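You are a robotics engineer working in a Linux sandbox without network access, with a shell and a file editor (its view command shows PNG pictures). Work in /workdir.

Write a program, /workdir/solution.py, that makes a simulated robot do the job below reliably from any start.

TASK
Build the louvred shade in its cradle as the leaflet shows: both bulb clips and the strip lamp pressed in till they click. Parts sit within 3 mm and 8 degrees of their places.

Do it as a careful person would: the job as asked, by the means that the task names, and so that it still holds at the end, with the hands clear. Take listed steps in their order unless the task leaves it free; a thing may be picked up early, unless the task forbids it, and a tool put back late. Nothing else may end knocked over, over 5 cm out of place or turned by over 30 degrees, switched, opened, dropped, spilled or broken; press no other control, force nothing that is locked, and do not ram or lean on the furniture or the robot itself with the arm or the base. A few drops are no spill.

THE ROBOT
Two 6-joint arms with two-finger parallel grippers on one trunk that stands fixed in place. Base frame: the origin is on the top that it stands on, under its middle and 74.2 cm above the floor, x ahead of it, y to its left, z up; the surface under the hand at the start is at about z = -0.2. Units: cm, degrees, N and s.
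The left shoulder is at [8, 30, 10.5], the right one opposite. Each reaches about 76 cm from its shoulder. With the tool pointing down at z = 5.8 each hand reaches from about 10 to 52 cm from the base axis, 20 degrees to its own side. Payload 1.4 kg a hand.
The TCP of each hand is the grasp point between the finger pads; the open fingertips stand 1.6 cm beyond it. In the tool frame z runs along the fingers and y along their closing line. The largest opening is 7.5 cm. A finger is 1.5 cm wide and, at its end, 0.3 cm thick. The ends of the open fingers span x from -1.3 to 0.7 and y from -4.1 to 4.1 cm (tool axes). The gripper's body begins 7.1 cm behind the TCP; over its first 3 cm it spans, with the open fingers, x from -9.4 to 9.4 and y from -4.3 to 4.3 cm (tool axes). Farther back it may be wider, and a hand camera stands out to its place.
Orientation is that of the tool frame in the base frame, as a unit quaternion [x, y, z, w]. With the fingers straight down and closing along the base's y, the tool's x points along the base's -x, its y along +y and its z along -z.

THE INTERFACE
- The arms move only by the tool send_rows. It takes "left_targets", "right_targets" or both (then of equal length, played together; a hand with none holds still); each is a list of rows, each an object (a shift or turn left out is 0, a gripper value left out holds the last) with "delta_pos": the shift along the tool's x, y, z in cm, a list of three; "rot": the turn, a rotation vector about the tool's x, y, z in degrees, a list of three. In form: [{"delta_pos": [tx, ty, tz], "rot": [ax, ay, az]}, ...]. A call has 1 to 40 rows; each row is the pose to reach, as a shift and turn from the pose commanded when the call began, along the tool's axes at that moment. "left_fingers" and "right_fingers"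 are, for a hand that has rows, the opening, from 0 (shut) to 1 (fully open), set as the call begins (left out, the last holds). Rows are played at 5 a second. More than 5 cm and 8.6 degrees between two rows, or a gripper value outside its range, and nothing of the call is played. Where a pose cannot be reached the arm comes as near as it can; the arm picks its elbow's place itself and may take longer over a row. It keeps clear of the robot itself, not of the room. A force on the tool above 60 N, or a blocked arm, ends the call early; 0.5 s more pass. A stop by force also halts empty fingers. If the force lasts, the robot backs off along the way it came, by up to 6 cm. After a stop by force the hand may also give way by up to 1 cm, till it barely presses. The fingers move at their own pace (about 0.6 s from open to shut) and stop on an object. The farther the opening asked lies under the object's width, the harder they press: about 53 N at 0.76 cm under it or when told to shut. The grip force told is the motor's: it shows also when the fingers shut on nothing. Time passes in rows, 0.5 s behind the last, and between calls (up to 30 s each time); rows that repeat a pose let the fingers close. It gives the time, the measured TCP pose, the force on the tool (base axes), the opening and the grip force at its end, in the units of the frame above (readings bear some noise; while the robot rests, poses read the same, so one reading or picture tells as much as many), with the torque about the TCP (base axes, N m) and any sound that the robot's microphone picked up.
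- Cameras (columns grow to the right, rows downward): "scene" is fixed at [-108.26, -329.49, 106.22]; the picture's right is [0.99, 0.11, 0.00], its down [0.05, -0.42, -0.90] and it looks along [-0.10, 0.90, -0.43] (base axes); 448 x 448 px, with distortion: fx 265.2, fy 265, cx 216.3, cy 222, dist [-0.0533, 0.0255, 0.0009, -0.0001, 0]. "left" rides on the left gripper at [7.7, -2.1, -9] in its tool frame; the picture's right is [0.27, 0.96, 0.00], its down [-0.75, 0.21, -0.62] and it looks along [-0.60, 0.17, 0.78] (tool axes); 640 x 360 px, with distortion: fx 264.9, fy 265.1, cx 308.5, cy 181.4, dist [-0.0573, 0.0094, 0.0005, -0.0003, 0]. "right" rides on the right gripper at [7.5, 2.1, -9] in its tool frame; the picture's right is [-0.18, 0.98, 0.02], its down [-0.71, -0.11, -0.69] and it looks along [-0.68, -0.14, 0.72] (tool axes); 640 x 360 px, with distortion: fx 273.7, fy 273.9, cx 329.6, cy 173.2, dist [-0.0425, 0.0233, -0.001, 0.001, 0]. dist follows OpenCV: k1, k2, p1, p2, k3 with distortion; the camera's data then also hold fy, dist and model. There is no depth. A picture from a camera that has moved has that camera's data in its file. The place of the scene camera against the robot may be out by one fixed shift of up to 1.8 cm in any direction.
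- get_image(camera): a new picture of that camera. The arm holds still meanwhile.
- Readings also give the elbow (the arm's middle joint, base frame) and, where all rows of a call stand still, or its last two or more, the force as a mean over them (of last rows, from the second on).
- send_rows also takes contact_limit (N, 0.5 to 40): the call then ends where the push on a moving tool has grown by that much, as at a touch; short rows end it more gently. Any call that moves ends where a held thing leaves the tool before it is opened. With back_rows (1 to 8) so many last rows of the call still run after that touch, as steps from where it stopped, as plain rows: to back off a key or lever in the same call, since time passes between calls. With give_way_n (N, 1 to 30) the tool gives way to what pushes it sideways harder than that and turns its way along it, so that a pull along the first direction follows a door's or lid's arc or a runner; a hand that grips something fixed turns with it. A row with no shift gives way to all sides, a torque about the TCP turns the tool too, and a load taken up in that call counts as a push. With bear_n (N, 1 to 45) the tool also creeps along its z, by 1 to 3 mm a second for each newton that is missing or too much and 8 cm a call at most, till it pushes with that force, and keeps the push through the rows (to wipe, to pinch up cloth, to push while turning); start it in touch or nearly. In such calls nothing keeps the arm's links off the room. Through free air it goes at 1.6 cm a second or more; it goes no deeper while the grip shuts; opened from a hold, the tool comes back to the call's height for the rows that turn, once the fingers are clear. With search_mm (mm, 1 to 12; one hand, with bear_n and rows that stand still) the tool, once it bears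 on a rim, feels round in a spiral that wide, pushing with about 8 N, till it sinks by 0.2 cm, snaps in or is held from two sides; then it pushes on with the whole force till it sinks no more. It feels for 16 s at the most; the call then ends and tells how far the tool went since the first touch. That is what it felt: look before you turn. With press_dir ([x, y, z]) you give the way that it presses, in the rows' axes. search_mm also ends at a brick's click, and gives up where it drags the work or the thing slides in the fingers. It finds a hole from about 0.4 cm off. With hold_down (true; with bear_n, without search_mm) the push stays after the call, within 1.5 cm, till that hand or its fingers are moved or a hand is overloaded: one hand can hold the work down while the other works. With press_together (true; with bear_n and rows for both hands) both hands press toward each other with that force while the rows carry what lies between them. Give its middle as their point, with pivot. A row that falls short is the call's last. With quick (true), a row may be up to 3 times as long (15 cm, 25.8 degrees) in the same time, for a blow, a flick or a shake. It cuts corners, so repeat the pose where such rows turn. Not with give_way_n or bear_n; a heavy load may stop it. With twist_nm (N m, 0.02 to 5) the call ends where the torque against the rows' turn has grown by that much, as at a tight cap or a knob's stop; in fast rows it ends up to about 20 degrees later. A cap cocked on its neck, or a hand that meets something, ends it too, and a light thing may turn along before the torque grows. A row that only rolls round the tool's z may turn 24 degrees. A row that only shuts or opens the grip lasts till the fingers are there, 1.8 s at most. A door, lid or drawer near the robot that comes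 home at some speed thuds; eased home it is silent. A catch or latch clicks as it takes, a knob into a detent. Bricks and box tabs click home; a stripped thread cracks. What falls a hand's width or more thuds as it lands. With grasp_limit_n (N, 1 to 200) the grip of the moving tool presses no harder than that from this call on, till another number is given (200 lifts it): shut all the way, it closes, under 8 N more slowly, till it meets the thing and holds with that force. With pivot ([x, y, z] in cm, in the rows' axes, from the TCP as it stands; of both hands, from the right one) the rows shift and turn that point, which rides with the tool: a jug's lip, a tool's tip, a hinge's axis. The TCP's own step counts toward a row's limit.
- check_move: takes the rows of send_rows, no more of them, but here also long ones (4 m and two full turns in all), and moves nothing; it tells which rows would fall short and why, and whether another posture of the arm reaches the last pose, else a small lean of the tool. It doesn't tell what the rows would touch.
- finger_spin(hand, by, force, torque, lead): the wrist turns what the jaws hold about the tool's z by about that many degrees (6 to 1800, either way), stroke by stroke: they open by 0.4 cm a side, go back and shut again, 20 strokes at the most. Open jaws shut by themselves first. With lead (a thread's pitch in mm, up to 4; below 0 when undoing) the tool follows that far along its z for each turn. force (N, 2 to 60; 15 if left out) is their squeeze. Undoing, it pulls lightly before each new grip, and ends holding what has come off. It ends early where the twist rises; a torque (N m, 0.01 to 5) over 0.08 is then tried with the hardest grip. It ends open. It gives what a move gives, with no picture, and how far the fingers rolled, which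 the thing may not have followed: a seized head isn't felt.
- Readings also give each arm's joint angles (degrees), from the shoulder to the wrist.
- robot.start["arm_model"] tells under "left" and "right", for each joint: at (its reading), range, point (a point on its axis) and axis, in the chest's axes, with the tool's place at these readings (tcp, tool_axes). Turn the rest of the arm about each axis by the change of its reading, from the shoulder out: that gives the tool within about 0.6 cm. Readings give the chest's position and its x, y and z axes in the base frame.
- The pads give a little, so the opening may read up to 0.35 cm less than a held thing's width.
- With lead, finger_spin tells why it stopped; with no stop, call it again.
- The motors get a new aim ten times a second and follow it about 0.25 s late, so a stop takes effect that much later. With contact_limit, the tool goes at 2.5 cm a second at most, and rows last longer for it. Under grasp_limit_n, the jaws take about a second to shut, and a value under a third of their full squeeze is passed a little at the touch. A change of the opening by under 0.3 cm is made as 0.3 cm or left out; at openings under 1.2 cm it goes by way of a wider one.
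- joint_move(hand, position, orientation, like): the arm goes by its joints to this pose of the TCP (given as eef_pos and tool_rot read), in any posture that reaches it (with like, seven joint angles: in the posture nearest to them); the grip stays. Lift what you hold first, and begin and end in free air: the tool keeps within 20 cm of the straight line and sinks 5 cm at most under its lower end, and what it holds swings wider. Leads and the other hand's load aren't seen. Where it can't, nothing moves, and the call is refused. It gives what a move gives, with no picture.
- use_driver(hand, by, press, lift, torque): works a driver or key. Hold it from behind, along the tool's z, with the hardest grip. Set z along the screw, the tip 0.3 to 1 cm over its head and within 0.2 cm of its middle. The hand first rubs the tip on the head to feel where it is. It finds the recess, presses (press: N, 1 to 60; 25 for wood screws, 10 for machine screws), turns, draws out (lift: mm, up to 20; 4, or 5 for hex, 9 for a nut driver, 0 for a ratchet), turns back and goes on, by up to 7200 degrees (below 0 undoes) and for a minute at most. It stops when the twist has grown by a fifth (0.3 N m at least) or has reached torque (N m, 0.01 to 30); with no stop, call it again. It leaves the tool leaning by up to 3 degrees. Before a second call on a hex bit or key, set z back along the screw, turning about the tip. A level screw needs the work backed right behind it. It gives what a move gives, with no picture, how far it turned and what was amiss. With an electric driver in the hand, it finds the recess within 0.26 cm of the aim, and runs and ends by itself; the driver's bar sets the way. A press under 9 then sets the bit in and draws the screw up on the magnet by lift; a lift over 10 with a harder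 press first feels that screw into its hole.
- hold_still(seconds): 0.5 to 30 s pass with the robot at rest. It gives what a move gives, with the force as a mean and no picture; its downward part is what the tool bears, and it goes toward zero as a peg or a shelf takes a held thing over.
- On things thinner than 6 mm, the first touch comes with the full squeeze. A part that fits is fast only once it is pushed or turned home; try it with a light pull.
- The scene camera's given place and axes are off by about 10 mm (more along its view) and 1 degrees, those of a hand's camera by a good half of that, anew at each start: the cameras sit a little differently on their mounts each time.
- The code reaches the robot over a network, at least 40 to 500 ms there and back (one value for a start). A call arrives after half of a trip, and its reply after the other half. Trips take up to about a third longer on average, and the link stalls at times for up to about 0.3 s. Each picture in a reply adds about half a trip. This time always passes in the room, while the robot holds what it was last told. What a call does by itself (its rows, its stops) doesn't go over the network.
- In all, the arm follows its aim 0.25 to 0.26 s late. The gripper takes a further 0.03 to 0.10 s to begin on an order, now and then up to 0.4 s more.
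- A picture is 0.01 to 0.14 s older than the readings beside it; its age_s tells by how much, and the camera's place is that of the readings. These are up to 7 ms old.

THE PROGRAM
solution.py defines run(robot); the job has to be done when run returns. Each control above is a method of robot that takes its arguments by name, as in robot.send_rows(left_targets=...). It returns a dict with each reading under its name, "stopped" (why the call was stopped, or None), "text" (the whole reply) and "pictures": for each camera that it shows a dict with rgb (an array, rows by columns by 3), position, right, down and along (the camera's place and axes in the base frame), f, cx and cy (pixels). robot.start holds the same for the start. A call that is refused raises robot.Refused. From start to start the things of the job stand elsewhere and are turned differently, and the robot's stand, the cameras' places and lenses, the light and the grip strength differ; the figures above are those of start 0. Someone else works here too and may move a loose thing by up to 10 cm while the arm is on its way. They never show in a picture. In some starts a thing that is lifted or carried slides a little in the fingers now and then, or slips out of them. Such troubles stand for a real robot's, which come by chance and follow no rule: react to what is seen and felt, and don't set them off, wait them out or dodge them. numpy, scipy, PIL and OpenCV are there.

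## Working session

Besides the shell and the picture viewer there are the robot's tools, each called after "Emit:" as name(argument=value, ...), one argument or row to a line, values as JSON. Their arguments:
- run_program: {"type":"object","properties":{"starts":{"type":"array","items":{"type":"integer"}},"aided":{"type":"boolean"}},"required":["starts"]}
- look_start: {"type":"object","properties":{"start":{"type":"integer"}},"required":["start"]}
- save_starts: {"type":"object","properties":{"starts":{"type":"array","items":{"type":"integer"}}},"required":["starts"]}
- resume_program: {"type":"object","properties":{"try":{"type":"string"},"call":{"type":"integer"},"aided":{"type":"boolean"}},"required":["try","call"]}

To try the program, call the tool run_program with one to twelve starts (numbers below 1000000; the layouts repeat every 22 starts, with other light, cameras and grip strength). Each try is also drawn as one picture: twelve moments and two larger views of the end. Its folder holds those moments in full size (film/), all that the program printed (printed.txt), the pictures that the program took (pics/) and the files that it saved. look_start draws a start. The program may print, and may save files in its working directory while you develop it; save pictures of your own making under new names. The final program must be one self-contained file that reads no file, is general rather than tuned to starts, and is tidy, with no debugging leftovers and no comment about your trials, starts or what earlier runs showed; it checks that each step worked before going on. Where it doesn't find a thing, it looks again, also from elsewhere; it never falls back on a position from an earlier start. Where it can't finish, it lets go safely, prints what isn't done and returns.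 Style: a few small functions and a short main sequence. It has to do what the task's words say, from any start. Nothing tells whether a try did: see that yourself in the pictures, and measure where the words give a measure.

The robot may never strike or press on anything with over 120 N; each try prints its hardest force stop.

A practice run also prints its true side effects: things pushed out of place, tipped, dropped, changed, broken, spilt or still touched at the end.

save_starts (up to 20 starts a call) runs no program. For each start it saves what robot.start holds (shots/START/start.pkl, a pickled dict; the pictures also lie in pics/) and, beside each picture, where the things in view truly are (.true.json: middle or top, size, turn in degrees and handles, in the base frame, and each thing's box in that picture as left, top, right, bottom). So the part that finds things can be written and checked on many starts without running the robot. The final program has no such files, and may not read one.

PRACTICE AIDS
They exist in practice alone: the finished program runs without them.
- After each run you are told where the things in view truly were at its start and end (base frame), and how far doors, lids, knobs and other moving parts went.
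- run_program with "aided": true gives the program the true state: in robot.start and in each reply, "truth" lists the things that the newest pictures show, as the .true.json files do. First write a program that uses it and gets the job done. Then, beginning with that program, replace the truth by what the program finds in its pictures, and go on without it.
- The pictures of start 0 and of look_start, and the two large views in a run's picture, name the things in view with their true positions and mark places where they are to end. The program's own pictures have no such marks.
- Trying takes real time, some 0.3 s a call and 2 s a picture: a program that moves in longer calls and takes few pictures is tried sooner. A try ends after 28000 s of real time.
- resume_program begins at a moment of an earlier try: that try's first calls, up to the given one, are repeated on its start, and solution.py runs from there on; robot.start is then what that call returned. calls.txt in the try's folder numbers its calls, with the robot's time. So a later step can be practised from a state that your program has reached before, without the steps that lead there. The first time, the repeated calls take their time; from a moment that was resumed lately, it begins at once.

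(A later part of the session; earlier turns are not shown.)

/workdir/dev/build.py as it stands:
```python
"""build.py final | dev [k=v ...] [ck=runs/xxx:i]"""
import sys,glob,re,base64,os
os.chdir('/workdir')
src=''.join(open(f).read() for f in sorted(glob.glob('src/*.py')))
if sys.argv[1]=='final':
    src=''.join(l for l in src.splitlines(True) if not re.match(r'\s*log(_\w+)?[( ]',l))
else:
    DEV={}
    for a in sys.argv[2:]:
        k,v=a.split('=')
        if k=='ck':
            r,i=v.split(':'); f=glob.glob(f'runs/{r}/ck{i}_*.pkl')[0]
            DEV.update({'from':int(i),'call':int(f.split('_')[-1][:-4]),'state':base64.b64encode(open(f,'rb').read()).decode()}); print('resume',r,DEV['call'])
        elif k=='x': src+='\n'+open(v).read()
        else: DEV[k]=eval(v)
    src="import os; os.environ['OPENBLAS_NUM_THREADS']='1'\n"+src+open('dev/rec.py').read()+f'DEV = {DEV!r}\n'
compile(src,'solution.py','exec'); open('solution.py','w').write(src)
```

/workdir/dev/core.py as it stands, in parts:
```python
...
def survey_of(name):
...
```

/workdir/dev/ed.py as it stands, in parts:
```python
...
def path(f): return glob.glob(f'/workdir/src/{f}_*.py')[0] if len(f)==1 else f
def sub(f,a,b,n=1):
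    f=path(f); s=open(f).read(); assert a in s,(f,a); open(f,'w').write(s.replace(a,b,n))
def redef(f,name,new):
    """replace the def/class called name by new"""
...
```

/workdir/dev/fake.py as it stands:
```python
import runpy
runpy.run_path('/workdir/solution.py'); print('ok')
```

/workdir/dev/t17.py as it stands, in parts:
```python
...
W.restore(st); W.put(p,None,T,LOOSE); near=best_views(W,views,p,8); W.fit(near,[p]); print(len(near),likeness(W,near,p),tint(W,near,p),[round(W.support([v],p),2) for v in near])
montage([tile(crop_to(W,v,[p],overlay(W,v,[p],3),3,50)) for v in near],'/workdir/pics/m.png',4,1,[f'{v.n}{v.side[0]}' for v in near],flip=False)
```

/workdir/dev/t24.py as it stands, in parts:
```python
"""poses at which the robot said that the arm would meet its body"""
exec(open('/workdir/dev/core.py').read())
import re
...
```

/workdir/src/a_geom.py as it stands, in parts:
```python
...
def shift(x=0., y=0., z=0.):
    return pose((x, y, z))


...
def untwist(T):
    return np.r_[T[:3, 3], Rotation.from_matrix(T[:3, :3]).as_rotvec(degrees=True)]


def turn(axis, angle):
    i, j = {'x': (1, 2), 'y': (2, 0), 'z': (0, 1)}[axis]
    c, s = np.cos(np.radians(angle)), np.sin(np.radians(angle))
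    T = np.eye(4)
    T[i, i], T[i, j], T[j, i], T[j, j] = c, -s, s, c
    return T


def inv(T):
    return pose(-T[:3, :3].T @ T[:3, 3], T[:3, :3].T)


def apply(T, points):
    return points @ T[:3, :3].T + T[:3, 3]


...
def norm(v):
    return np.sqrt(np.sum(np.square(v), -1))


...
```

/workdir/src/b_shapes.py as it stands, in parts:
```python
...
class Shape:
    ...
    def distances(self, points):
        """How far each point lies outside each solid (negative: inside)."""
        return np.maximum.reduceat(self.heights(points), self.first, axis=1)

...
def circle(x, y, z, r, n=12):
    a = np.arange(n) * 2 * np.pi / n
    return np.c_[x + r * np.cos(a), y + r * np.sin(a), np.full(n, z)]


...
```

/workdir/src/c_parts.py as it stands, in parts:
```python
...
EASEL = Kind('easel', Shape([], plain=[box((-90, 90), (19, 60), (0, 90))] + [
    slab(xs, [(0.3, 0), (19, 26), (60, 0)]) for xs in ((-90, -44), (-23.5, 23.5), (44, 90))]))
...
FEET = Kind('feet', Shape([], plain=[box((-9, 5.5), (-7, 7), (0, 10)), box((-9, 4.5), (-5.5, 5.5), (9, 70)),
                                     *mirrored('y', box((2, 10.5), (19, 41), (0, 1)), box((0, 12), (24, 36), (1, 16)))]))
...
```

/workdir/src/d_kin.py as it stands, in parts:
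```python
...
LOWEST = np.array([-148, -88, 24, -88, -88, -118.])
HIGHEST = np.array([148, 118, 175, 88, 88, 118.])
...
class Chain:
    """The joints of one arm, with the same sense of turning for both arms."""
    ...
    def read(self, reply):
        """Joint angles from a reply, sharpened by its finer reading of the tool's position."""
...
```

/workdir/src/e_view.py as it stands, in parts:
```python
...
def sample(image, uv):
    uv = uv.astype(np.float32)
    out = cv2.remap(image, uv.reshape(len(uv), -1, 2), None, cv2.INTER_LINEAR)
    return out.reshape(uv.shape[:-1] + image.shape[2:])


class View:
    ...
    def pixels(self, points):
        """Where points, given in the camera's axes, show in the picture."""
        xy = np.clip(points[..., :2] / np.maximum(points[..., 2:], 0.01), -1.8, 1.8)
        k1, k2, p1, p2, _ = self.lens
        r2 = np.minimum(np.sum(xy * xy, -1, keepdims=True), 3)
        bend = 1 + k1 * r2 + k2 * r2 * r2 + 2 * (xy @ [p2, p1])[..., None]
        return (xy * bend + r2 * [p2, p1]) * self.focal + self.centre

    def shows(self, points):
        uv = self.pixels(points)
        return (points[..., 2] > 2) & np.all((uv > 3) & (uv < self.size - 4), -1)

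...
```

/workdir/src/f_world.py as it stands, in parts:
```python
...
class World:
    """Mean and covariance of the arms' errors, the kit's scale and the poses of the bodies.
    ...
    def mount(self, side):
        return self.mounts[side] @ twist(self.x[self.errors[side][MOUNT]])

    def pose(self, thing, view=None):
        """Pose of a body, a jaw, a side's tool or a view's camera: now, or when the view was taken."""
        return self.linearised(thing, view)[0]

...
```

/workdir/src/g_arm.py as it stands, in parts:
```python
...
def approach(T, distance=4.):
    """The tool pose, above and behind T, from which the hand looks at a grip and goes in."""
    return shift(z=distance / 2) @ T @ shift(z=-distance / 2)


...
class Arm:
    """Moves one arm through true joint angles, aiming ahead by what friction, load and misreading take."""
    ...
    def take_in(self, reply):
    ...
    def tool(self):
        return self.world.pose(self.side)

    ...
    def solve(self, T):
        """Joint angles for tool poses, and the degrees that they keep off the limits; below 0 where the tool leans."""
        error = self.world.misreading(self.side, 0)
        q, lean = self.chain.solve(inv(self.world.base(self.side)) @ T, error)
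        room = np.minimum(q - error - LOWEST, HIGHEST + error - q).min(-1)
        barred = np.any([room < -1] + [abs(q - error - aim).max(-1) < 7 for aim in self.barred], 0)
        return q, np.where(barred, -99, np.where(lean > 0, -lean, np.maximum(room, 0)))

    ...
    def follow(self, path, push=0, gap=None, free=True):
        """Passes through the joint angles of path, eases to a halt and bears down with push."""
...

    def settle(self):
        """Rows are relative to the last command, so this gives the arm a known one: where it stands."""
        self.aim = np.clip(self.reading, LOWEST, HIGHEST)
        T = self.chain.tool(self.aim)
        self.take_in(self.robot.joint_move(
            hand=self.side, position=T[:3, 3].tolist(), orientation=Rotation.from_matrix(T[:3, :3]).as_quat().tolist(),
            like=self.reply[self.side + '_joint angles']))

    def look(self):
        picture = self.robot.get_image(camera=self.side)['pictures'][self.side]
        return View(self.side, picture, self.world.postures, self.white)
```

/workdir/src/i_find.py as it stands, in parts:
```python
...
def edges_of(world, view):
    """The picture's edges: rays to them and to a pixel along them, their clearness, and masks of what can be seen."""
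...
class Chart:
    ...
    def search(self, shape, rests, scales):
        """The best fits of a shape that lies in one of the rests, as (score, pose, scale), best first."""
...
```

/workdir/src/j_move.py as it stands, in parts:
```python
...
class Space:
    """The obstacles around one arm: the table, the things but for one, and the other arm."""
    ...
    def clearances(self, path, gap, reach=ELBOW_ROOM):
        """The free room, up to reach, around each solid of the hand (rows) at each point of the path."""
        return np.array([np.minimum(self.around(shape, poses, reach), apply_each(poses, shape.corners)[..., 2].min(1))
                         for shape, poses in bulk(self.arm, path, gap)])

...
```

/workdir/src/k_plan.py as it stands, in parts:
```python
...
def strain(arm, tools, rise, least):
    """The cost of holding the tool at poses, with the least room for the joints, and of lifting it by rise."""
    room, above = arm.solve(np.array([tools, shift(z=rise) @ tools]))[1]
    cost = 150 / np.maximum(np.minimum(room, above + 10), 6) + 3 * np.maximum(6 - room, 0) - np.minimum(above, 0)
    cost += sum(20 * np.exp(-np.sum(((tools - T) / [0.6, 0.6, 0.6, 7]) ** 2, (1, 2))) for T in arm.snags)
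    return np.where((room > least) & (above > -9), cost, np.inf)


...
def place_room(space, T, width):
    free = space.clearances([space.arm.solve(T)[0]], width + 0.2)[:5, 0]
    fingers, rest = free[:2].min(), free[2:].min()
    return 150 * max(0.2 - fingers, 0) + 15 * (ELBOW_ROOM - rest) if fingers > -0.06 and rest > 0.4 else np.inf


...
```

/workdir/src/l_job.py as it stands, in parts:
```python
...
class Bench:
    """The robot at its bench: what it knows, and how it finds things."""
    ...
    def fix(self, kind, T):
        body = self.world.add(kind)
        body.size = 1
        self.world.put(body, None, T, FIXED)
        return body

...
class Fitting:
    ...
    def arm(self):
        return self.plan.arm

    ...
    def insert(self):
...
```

```bash
cd /workdir && cat > dev/x_probe2.py <<'EOF'
def run(robot):
    import pickle
    bench = Bench(robot); arm = bench.arms[1]; w = bench.world; bench.fix(FEET, np.eye(4)); arm.settle(); bench.arms[0].settle(); bench.arms[0].follow([bench.arms[0].rest])
    arm.follow([np.array([30, -5, 110, 65, 0, 0.])], gap=4.7)
    rnd = np.random.default_rng(1); out = []; sp = Space(arm)
    while len(out) < 450:
        p = rnd.uniform([9, -40, 1.5], [28, 12, 4]); a = rnd.uniform(0, 360)
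        T = pose(p) @ turn('z', a) @ turn('y', 180 - rnd.uniform(0, 55)) @ turn('z', rnd.uniform(0, 360))
        q, room = arm.solve(np.array([T, shift(z=8) @ T]))
        if room[0] < 2 or room[1] < 0 or sp.clearances([q[0]], 4.7)[2:5].min() < 0.4: continue
        if FEET.shape.distances((T @ w.mount('right'))[None, :3, 3]).min() > 12: continue
        back = inv(arm.chain.tool(arm.aim)); moves = [untwist(back @ arm.chain.tool(x)).tolist() for x in ((arm.aim + q[1]) / 2, q[1], q[0])]
        try: r = robot.check_move(right_targets=[{'delta_pos': m[:3], 'rot': m[3:]} for m in moves])
        except robot.Refused: continue
        out.append((q[0], r['text']))
    pickle.dump((out, w.mounts['right']), open('probe.pkl', 'wb')); print('probed')
EOF
python dev/build.py dev x=dev/x_probe2.py
```

```text
(no output)
```

Emit:
run_program(
  starts=[0],
  aided=true,
)

```text
start 0: the program ran to its end; ended at 65 s after 454 calls; force stops 0; side effects: none; picture: runs/023_start0/film.png
truly, at the start (base frame, cm): slotted trough middle [27.1, 20.4, 2.5], turned 53.0 degrees; brass louvre middle [34.6, -26.3, 1.6], turned 5.0 degrees; brass louvre middle [37.6, -26.0, 1.6], turned 5.0 degrees; brass louvre middle [40.6, -25.8, 1.6], turned 5.0 degrees; brass louvre middle [43.5, -25.5, 1.6], turned 5.0 degrees; brass louvre middle [46.4, -25.3, 1.6], turned 5.0 degrees; brass louvre middle [49.2, -25.1, 1.6], turned 5.0 degrees; walnut end cheek middle [31.7, -26.5, 3.4], turned 5.0 degrees; walnut end cheek middle [52.2, -24.8, 3.4], turned 5.0 degrees; bulb clip middle [39.5, -36.1, 0.6], turned 39.0 degrees; strip lamp middle [47.8, 1.9, 1.9], turned -85.0 degrees; dimmer packet middle [29.0, -39.8, 1.1], turned -47.0 degrees; white spares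 box inner wall middle [41.5, -52.7, -0.1], turned to 0.0 degrees (shut 90.0, open 0.0); white spares box wall top middle [40.6, -55.2, -0.1], turned to 0.0 degrees (shut 90.0, open 0.0); white spares box front wall middle [39.7, -57.7, -0.1], turned to -0.0 degrees (shut 90.0, open 0.0); leaflet middle [61.2, 3.8, 13.0], turned -85.0 degrees
truly, at the end (base frame, cm): slotted trough middle [27.1, 20.4, 2.5], turned 53.0 degrees; reflector strip middle [19.5, -10.9, 0.4], turned 101.0 degrees; brass louvre middle [34.6, -26.3, 1.6], turned 5.0 degrees; brass louvre middle [37.6, -26.0, 1.6], turned 5.0 degrees; brass louvre middle [40.6, -25.8, 1.6], turned 5.0 degrees; brass louvre middle [43.5, -25.5, 1.6], turned 5.0 degrees; brass louvre middle [46.4, -25.3, 1.6], turned 5.0 degrees; brass louvre middle [49.2, -25.1, 1.6], turned 5.0 degrees; walnut end cheek middle [31.7, -26.5, 3.4], turned 5.0 degrees; walnut end cheek middle [52.2, -24.8, 3.4], turned 5.0 degrees; bulb clip middle [39.5, -36.1, 0.6], turned 39.0 degrees; strip lamp middle [47.8, 1.9, 1.9], turned -85.0 degrees; dimmer packet middle [29.0, -39.8, 1.1], turned -47.0 degrees; leaflet middle [61.2, 3.8, 13.0], turned -85.0 degrees; white spares box inner wall middle [41.5, -52.7, -0.1], turned to 0.0 degrees (shut 90.0, open 0.0); white spares box front wall middle [39.7, -57.7, -0.1], turned to -0.0 degrees (shut 90.0, open 0.0)
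truly, parts that move: white spares box inner wall turns from 90 (shut) to 0 (open) degrees: 0 at the start, 0 to 0 on the way, 0 at the end; white spares box wall top turns from 90 (shut) to 0 (open) degrees: 0 at the start, 0 to 0 on the way, 0 at the end; white spares box front wall turns from 90 (shut) to 0 (open) degrees: -0 at the start, -0 to -0 on the way, -0 at the end; white spares box left front ear turns from 90 (shut) to 0 (open) degrees: -0 at the start, -0 to -0 on the way, -0 at the end
probed
```

```bash
cd /workdir && cat > dev/t25.py <<'EOF'
exec(open('/workdir/dev/core.py').read())
import re
out,M=pickle.load(open('runs/023_start0/probe.pkl','rb')); ch=Chain('right'); rows=[]
for q,t in out:
    m=re.search(r"row (\d): the arm would meet the robot's body; short by ([\d.]+)",t)
    if 'short' in t and not m: continue
    T=ch.tool(q); rows.append((q,T,float(m[2]) if m else 0))
print(len(out),len(rows),sum(r[2]>0 for r in rows))
q=np.array([r[0] for r in rows]); T=np.array([r[1] for r in rows]); bad=np.array([r[2] for r in rows]); cam=(T@M)[:,:3,3]
import matplotlib; matplotlib.use('Agg'); import matplotlib.pyplot as plt
f,a=plt.subplots(1,3,figsize=(15,5)); c=np.where(bad>0,'r','g')
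a[0].scatter(cam[:,1],cam[:,0],c=c,s=12); a[0].set_title('camera y,x'); a[1].scatter(q[:,1],q[:,2],c=c,s=12); a[1].set_title('q2,q3'); a[2].scatter(q[:,2],q[:,3],c=c,s=12); a[2].set_title('q3,q4'); plt.savefig('pics/m.png',dpi=75)
EOF
python dev/t25.py 2>&1 | tail -3
```

```text
    import matplotlib; matplotlib.use('Agg'); import matplotlib.pyplot as plt
    ^^^^^^^^^^^^^^^^^
ModuleNotFoundError: No module named 'matplotlib'
```

```bash
cd /workdir && sed -i '/^import matplotlib/,$d' dev/t25.py && cat >> dev/t25.py <<'EOF'
def plot(x,y,name):
    im=np.full((400,400,3),255,np.uint8); lo=np.array([x.min(),y.min()]); hi=np.array([x.max(),y.max()])
    for a,b,k in sorted(zip(x,y,bad),key=lambda r:r[2]):
        u=(np.array([a,b])-lo)/(hi-lo)*360+20; cv2.circle(im,(int(u[0]),int(400-u[1])),3,(0,0,255) if k else (0,160,0),-1)
    cv2.putText(im,f'{name} {lo.round(0)} {hi.round(0)}',(3,12),0,0.42,(0,0,0)); return im
cv2.imwrite('pics/m.png',np.hstack([plot(cam[:,1],cam[:,0],'cam y,x'),plot(q[:,1],q[:,2],'q2,q3'),plot(q[:,2],q[:,3],'q3,q4')]))
EOF
python dev/t25.py 2>&1 | tail -3
```

```text
450 450 8
```

View /workdir/pics/m.png

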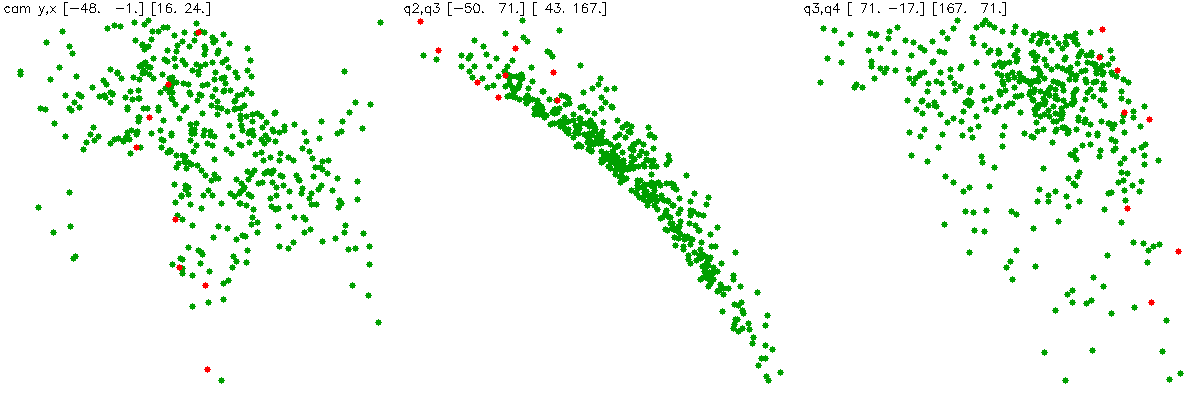

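```bash
cd /workdir && grep -c "elbow" src/k_plan.py; python - <<'EOF'
import sys; sys.path.insert(0,'dev')
from ed import *
sub('k','''    room, above = arm.solve(np.array([tools, shift(z=rise) @ tools]))[1]
''','''    (q, _), (room, above) = arm.solve(np.array([tools, shift(z=rise) @ tools]))
''')
sub('k','''    cost += sum(20''','''    cost += 1.5 * np.maximum(q[:, 2] - 143, 0)    # a tightly folded arm may meet its own base
    cost += sum(20''')
sub('k','''    free = space.clearances([space.arm.solve(T)[0]], width + 0.2)[:5, 0]
    fingers, rest = free[:2].min(), free[2:].min()''','''    free = space.clearances(space.arm.solve(np.array([T, approach(T)]))[0], width + 0.2)
    fingers, rest = free[:2, 0].min(), free[2:5].min()''')
redef('g','settle','''    def settle(self):
        """Rows are relative to the last command, so this gives the arm a known one: where it stands.

        Too close to the robot's body that is refused, and the hand has to move up and away first.
        """
        for ahead in range(4):
            self.aim = np.clip(self.reading, LOWEST, HIGHEST)
            T = self.chain.tool(self.aim)
            with contextlib.suppress(self.robot.Refused):
                return self.take_in(self.robot.joint_move(
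                    hand=self.side, position=T[:3, 3].tolist(), like=self.reply[self.side + '_joint angles'],
                    orientation=Rotation.from_matrix(T[:3, :3]).as_quat().tolist()))
            rows = [{'delta_pos': ([ahead, 0, 2.5] @ T[:3, :3]).tolist()}] * 3
            self.take_in(self.robot.send_rows(**{self.side + '_targets': rows}))
''')
EOF
grep -n "def settle" -A18 src/g_arm.py; cat dev/ed.py
```

```text
0
183:    def settle(self):
184-        """Rows are relative to the last command, so this gives the arm a known one: where it stands.
185-
186-        Too close to the robot's body that is refused, and the hand has to move up and away first.
187-        """
188-        for ahead in range(4):
189-            self.aim = np.clip(self.reading, LOWEST, HIGHEST)
190-            T = self.chain.tool(self.aim)
191-            with contextlib.suppress(self.robot.Refused):
192-                return self.take_in(self.robot.joint_move(
193-                    hand=self.side, position=T[:3, 3].tolist(), like=self.reply[self.side + '_joint angles'],
194-                    orientation=Rotation.from_matrix(T[:3, :3]).as_quat().tolist()))
195-            rows = [{'delta_pos': ([ahead, 0, 2.5] @ T[:3, :3]).tolist()}] * 3
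196-            self.take_in(self.robot.send_rows(**{self.side + '_targets': rows}))
197-
198-    def look(self):
199-        picture = self.robot.get_image(camera=self.side)['pictures'][self.side]
200-        return View(self.side, picture, self.world.postures, self.white)
201-
import re,glob
def path(f): return glob.glob(f'/workdir/src/{f}_*.py')[0] if len(f)==1 else f
def sub(f,a,b,n=1):
    f=path(f); s=open(f).read(); assert a in s,(f,a); open(f,'w').write(s.replace(a,b,n))
def redef(f,name,new):
    """replace the def/class called name by new"""
    f=path(f); L=open(f).read().split('\n'); I=[i for i,l in enumerate(L) if re.match(rf'\s*(def|class) {name}\b',l)]; assert len(I)==1,(name,I); i=I[0]
    ind=len(L[i])-len(L[i].lstrip()); j=i+1
    while j<len(L) and (not L[j].strip() or len(L[j])-len(L[j].lstrip())>ind): j+=1
    if new:
        while not L[j-1].strip(): j-=1
    L[i:j]=new.strip('\n').split('\n') if new else []; open(f,'w').write('\n'.join(L))
```

```bash
cd /workdir && cat > dev/x_settle.py <<'EOF'
def run(robot):
    w = World(); robot.start = dict(robot.start); robot.start['pictures'] = robot.get_image(camera='right')['pictures']
    arm = Arm(robot, w, 'right'); arm.other = arm; print(arm.reading, arm.chain.tool(arm.reading)[:3, 3])
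    arm.settle(); print(arm.aim, arm.reading, arm.chain.tool(arm.reading)[:3, 3])
    q = arm.q + [-10, -10, 0, 5, -10, -10]; arm.follow([q]); print(q - arm.q)
EOF
python dev/build.py dev x=dev/x_settle.py
cat > dev/t26.py <<'EOF'
"""the leaflet, rectified, from the survey of several runs"""
exec(open('/workdir/dev/core.py').read())
ims=[]
for run in sys.argv[1:]:
    R,b,views,th=survey_of(run); W=b.world; e=[x for x in W.bodies if x.kind is EASEL][0]; T=W.pose(e)
    u,v=np.meshgrid(np.linspace(-23,23,480),np.linspace(1,0,330)); P=apply(T,np.dstack([u,0.3+18.7*v,26*v]))
    best=None
    for vw in views:
        loc=apply(inv(W.pose(vw)),P); uv=vw.pixels(loc); m=sample(edges_of(W,vw).free,uv)*vw.shows(loc); s=(m>0).mean()**3/norm(loc).mean()
        if best is None or s>best[0]: best=(s,sample(vw.rgb,uv))
    im=np.ascontiguousarray(best[1][...,::-1]); cv2.putText(im,run,(3,12),0,0.45,(0,0,255)); ims.append(im)
while len(ims)%3: ims.append(0*ims[0])
cv2.imwrite('pics/m.png',np.vstack([np.hstack(ims[i:i+3]) for i in range(0,len(ims),3)]))
EOF
python dev/t26.py 022_start0 022_start1 022_start13 022_start15 022_start16 022_start19 021_start17 021_start18 021_start20 019_start2 019_start9 019_start11 2>&1 | tail -3
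```

```text
(no output)
```

View /workdir/pics/m.png

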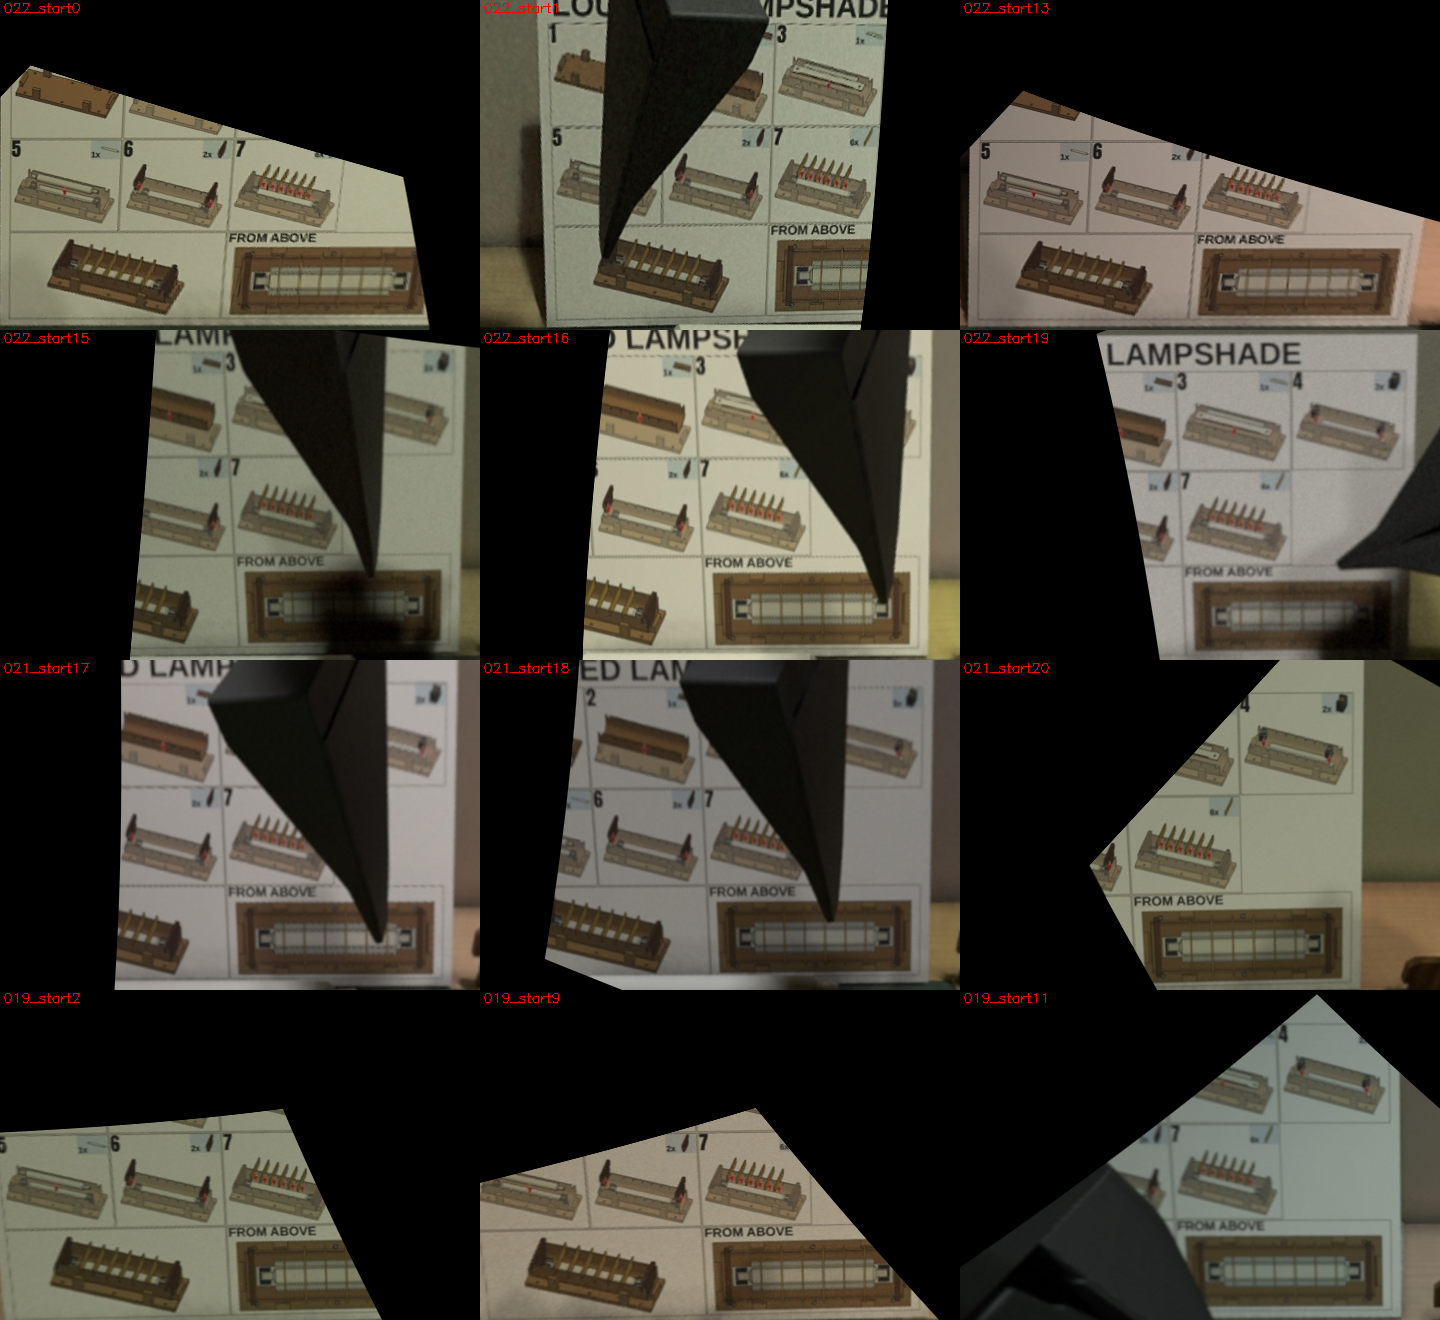

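Emit:
resume_program(
  try="022_start0",
  call=182,
  aided=true,
)

```text
start 0: the program ran to its end; ended at 350 s after 5 calls; force stops 0; side effects: none; picture: runs/024_start0/film.png
truly, at the start (base frame, cm): slotted trough middle [27.1, 20.4, 2.5], turned 53.0 degrees; brass louvre middle [34.6, -26.3, 1.6], turned 5.0 degrees; brass louvre middle [37.6, -26.0, 1.6], turned 5.0 degrees; brass louvre middle [40.6, -25.8, 1.6], turned 5.0 degrees; brass louvre middle [43.5, -25.5, 1.6], turned 5.0 degrees; brass louvre middle [46.4, -25.3, 1.6], turned 5.0 degrees; brass louvre middle [49.2, -25.1, 1.6], turned 5.0 degrees; walnut end cheek middle [31.7, -26.5, 3.4], turned 5.0 degrees; walnut end cheek middle [52.2, -24.8, 3.4], turned 5.0 degrees; bulb clip middle [39.5, -36.1, 0.6], turned 39.0 degrees; strip lamp middle [47.8, 1.9, 1.9], turned -85.0 degrees; dimmer packet middle [29.0, -39.8, 1.1], turned -47.0 degrees; white spares box inner wall middle [41.5, -52.7, -0.1], turned to 0.0 degrees (shut 90.0, open 0.0); white spares box wall top middle [40.6, -55.2, -0.1], turned to 0.0 degrees (shut 90.0, open 0.0); white spares box front wall middle [39.7, -57.7, -0.1], turned to -0.0 degrees (shut 90.0, open 0.0); leaflet middle [61.2, 3.8, 13.0], turned -85.0 degrees
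truly, at the end (base frame, cm): slotted trough middle [36.5, -2.1, 3.7], turned -85.0 degrees; brass louvre middle [34.6, -26.3, 1.6], turned 5.0 degrees; brass louvre middle [37.6, -26.0, 1.6], turned 5.0 degrees; brass louvre middle [40.6, -25.8, 1.6], turned 5.0 degrees; brass louvre middle [43.5, -25.5, 1.6], turned 5.0 degrees; brass louvre middle [46.4, -25.3, 1.6], turned 5.0 degrees; brass louvre middle [49.2, -25.1, 1.6], turned 5.0 degrees; walnut end cheek middle [31.7, -26.5, 3.4], turned 5.0 degrees; walnut end cheek middle [52.2, -24.8, 3.4], turned 5.0 degrees; bulb clip middle [20.7, -2.6, 1.2], turned -178.0 degrees; strip lamp middle [47.8, 1.9, 1.9], turned -85.0 degrees; dimmer packet middle [29.0, -39.8, 1.1], turned -47.0 degrees; leaflet middle [61.2, 3.8, 13.0], turned -85.0 degrees
truly, parts that move: white spares box inner wall turns from 90 (shut) to 0 (open) degrees: 0 at the start, 0 to 0 on the way, 0 at the end; white spares box wall top turns from 90 (shut) to 0 (open) degrees: 0 at the start, 0 to 0 on the way, 0 at the end; white spares box front wall turns from 90 (shut) to 0 (open) degrees: -0 at the start, -0 to -0 on the way, -0 at the end; white spares box left front ear turns from 90 (shut) to 0 (open) degrees: -0 at the start, -0 to -0 on the way, -0 at the end
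[ 78.8    4.09 129.79  31.79  44.2   71.1 ] [20.24 -2.42  2.29]
[ 78.91   1.51 126.31  38.    44.39  71.3 ] [ 78.89   1.61 126.31  38.01  44.3   71.2 ] [20.21 -2.44  4.68]
[-0.19 -0.1  -0.01  0.03 -0.13 -0.37]
```

```bash
cd /workdir && python dev/build.py dev troubles=12 && python dev/fake.py 2>&1 | tail -1; cp -r src bak/src_025; df -h /workdir | tail -1; du -sh runs
```

```text
ok
/dev/vda        252G  4.3G   77G   6% /
2.9G	runs
```

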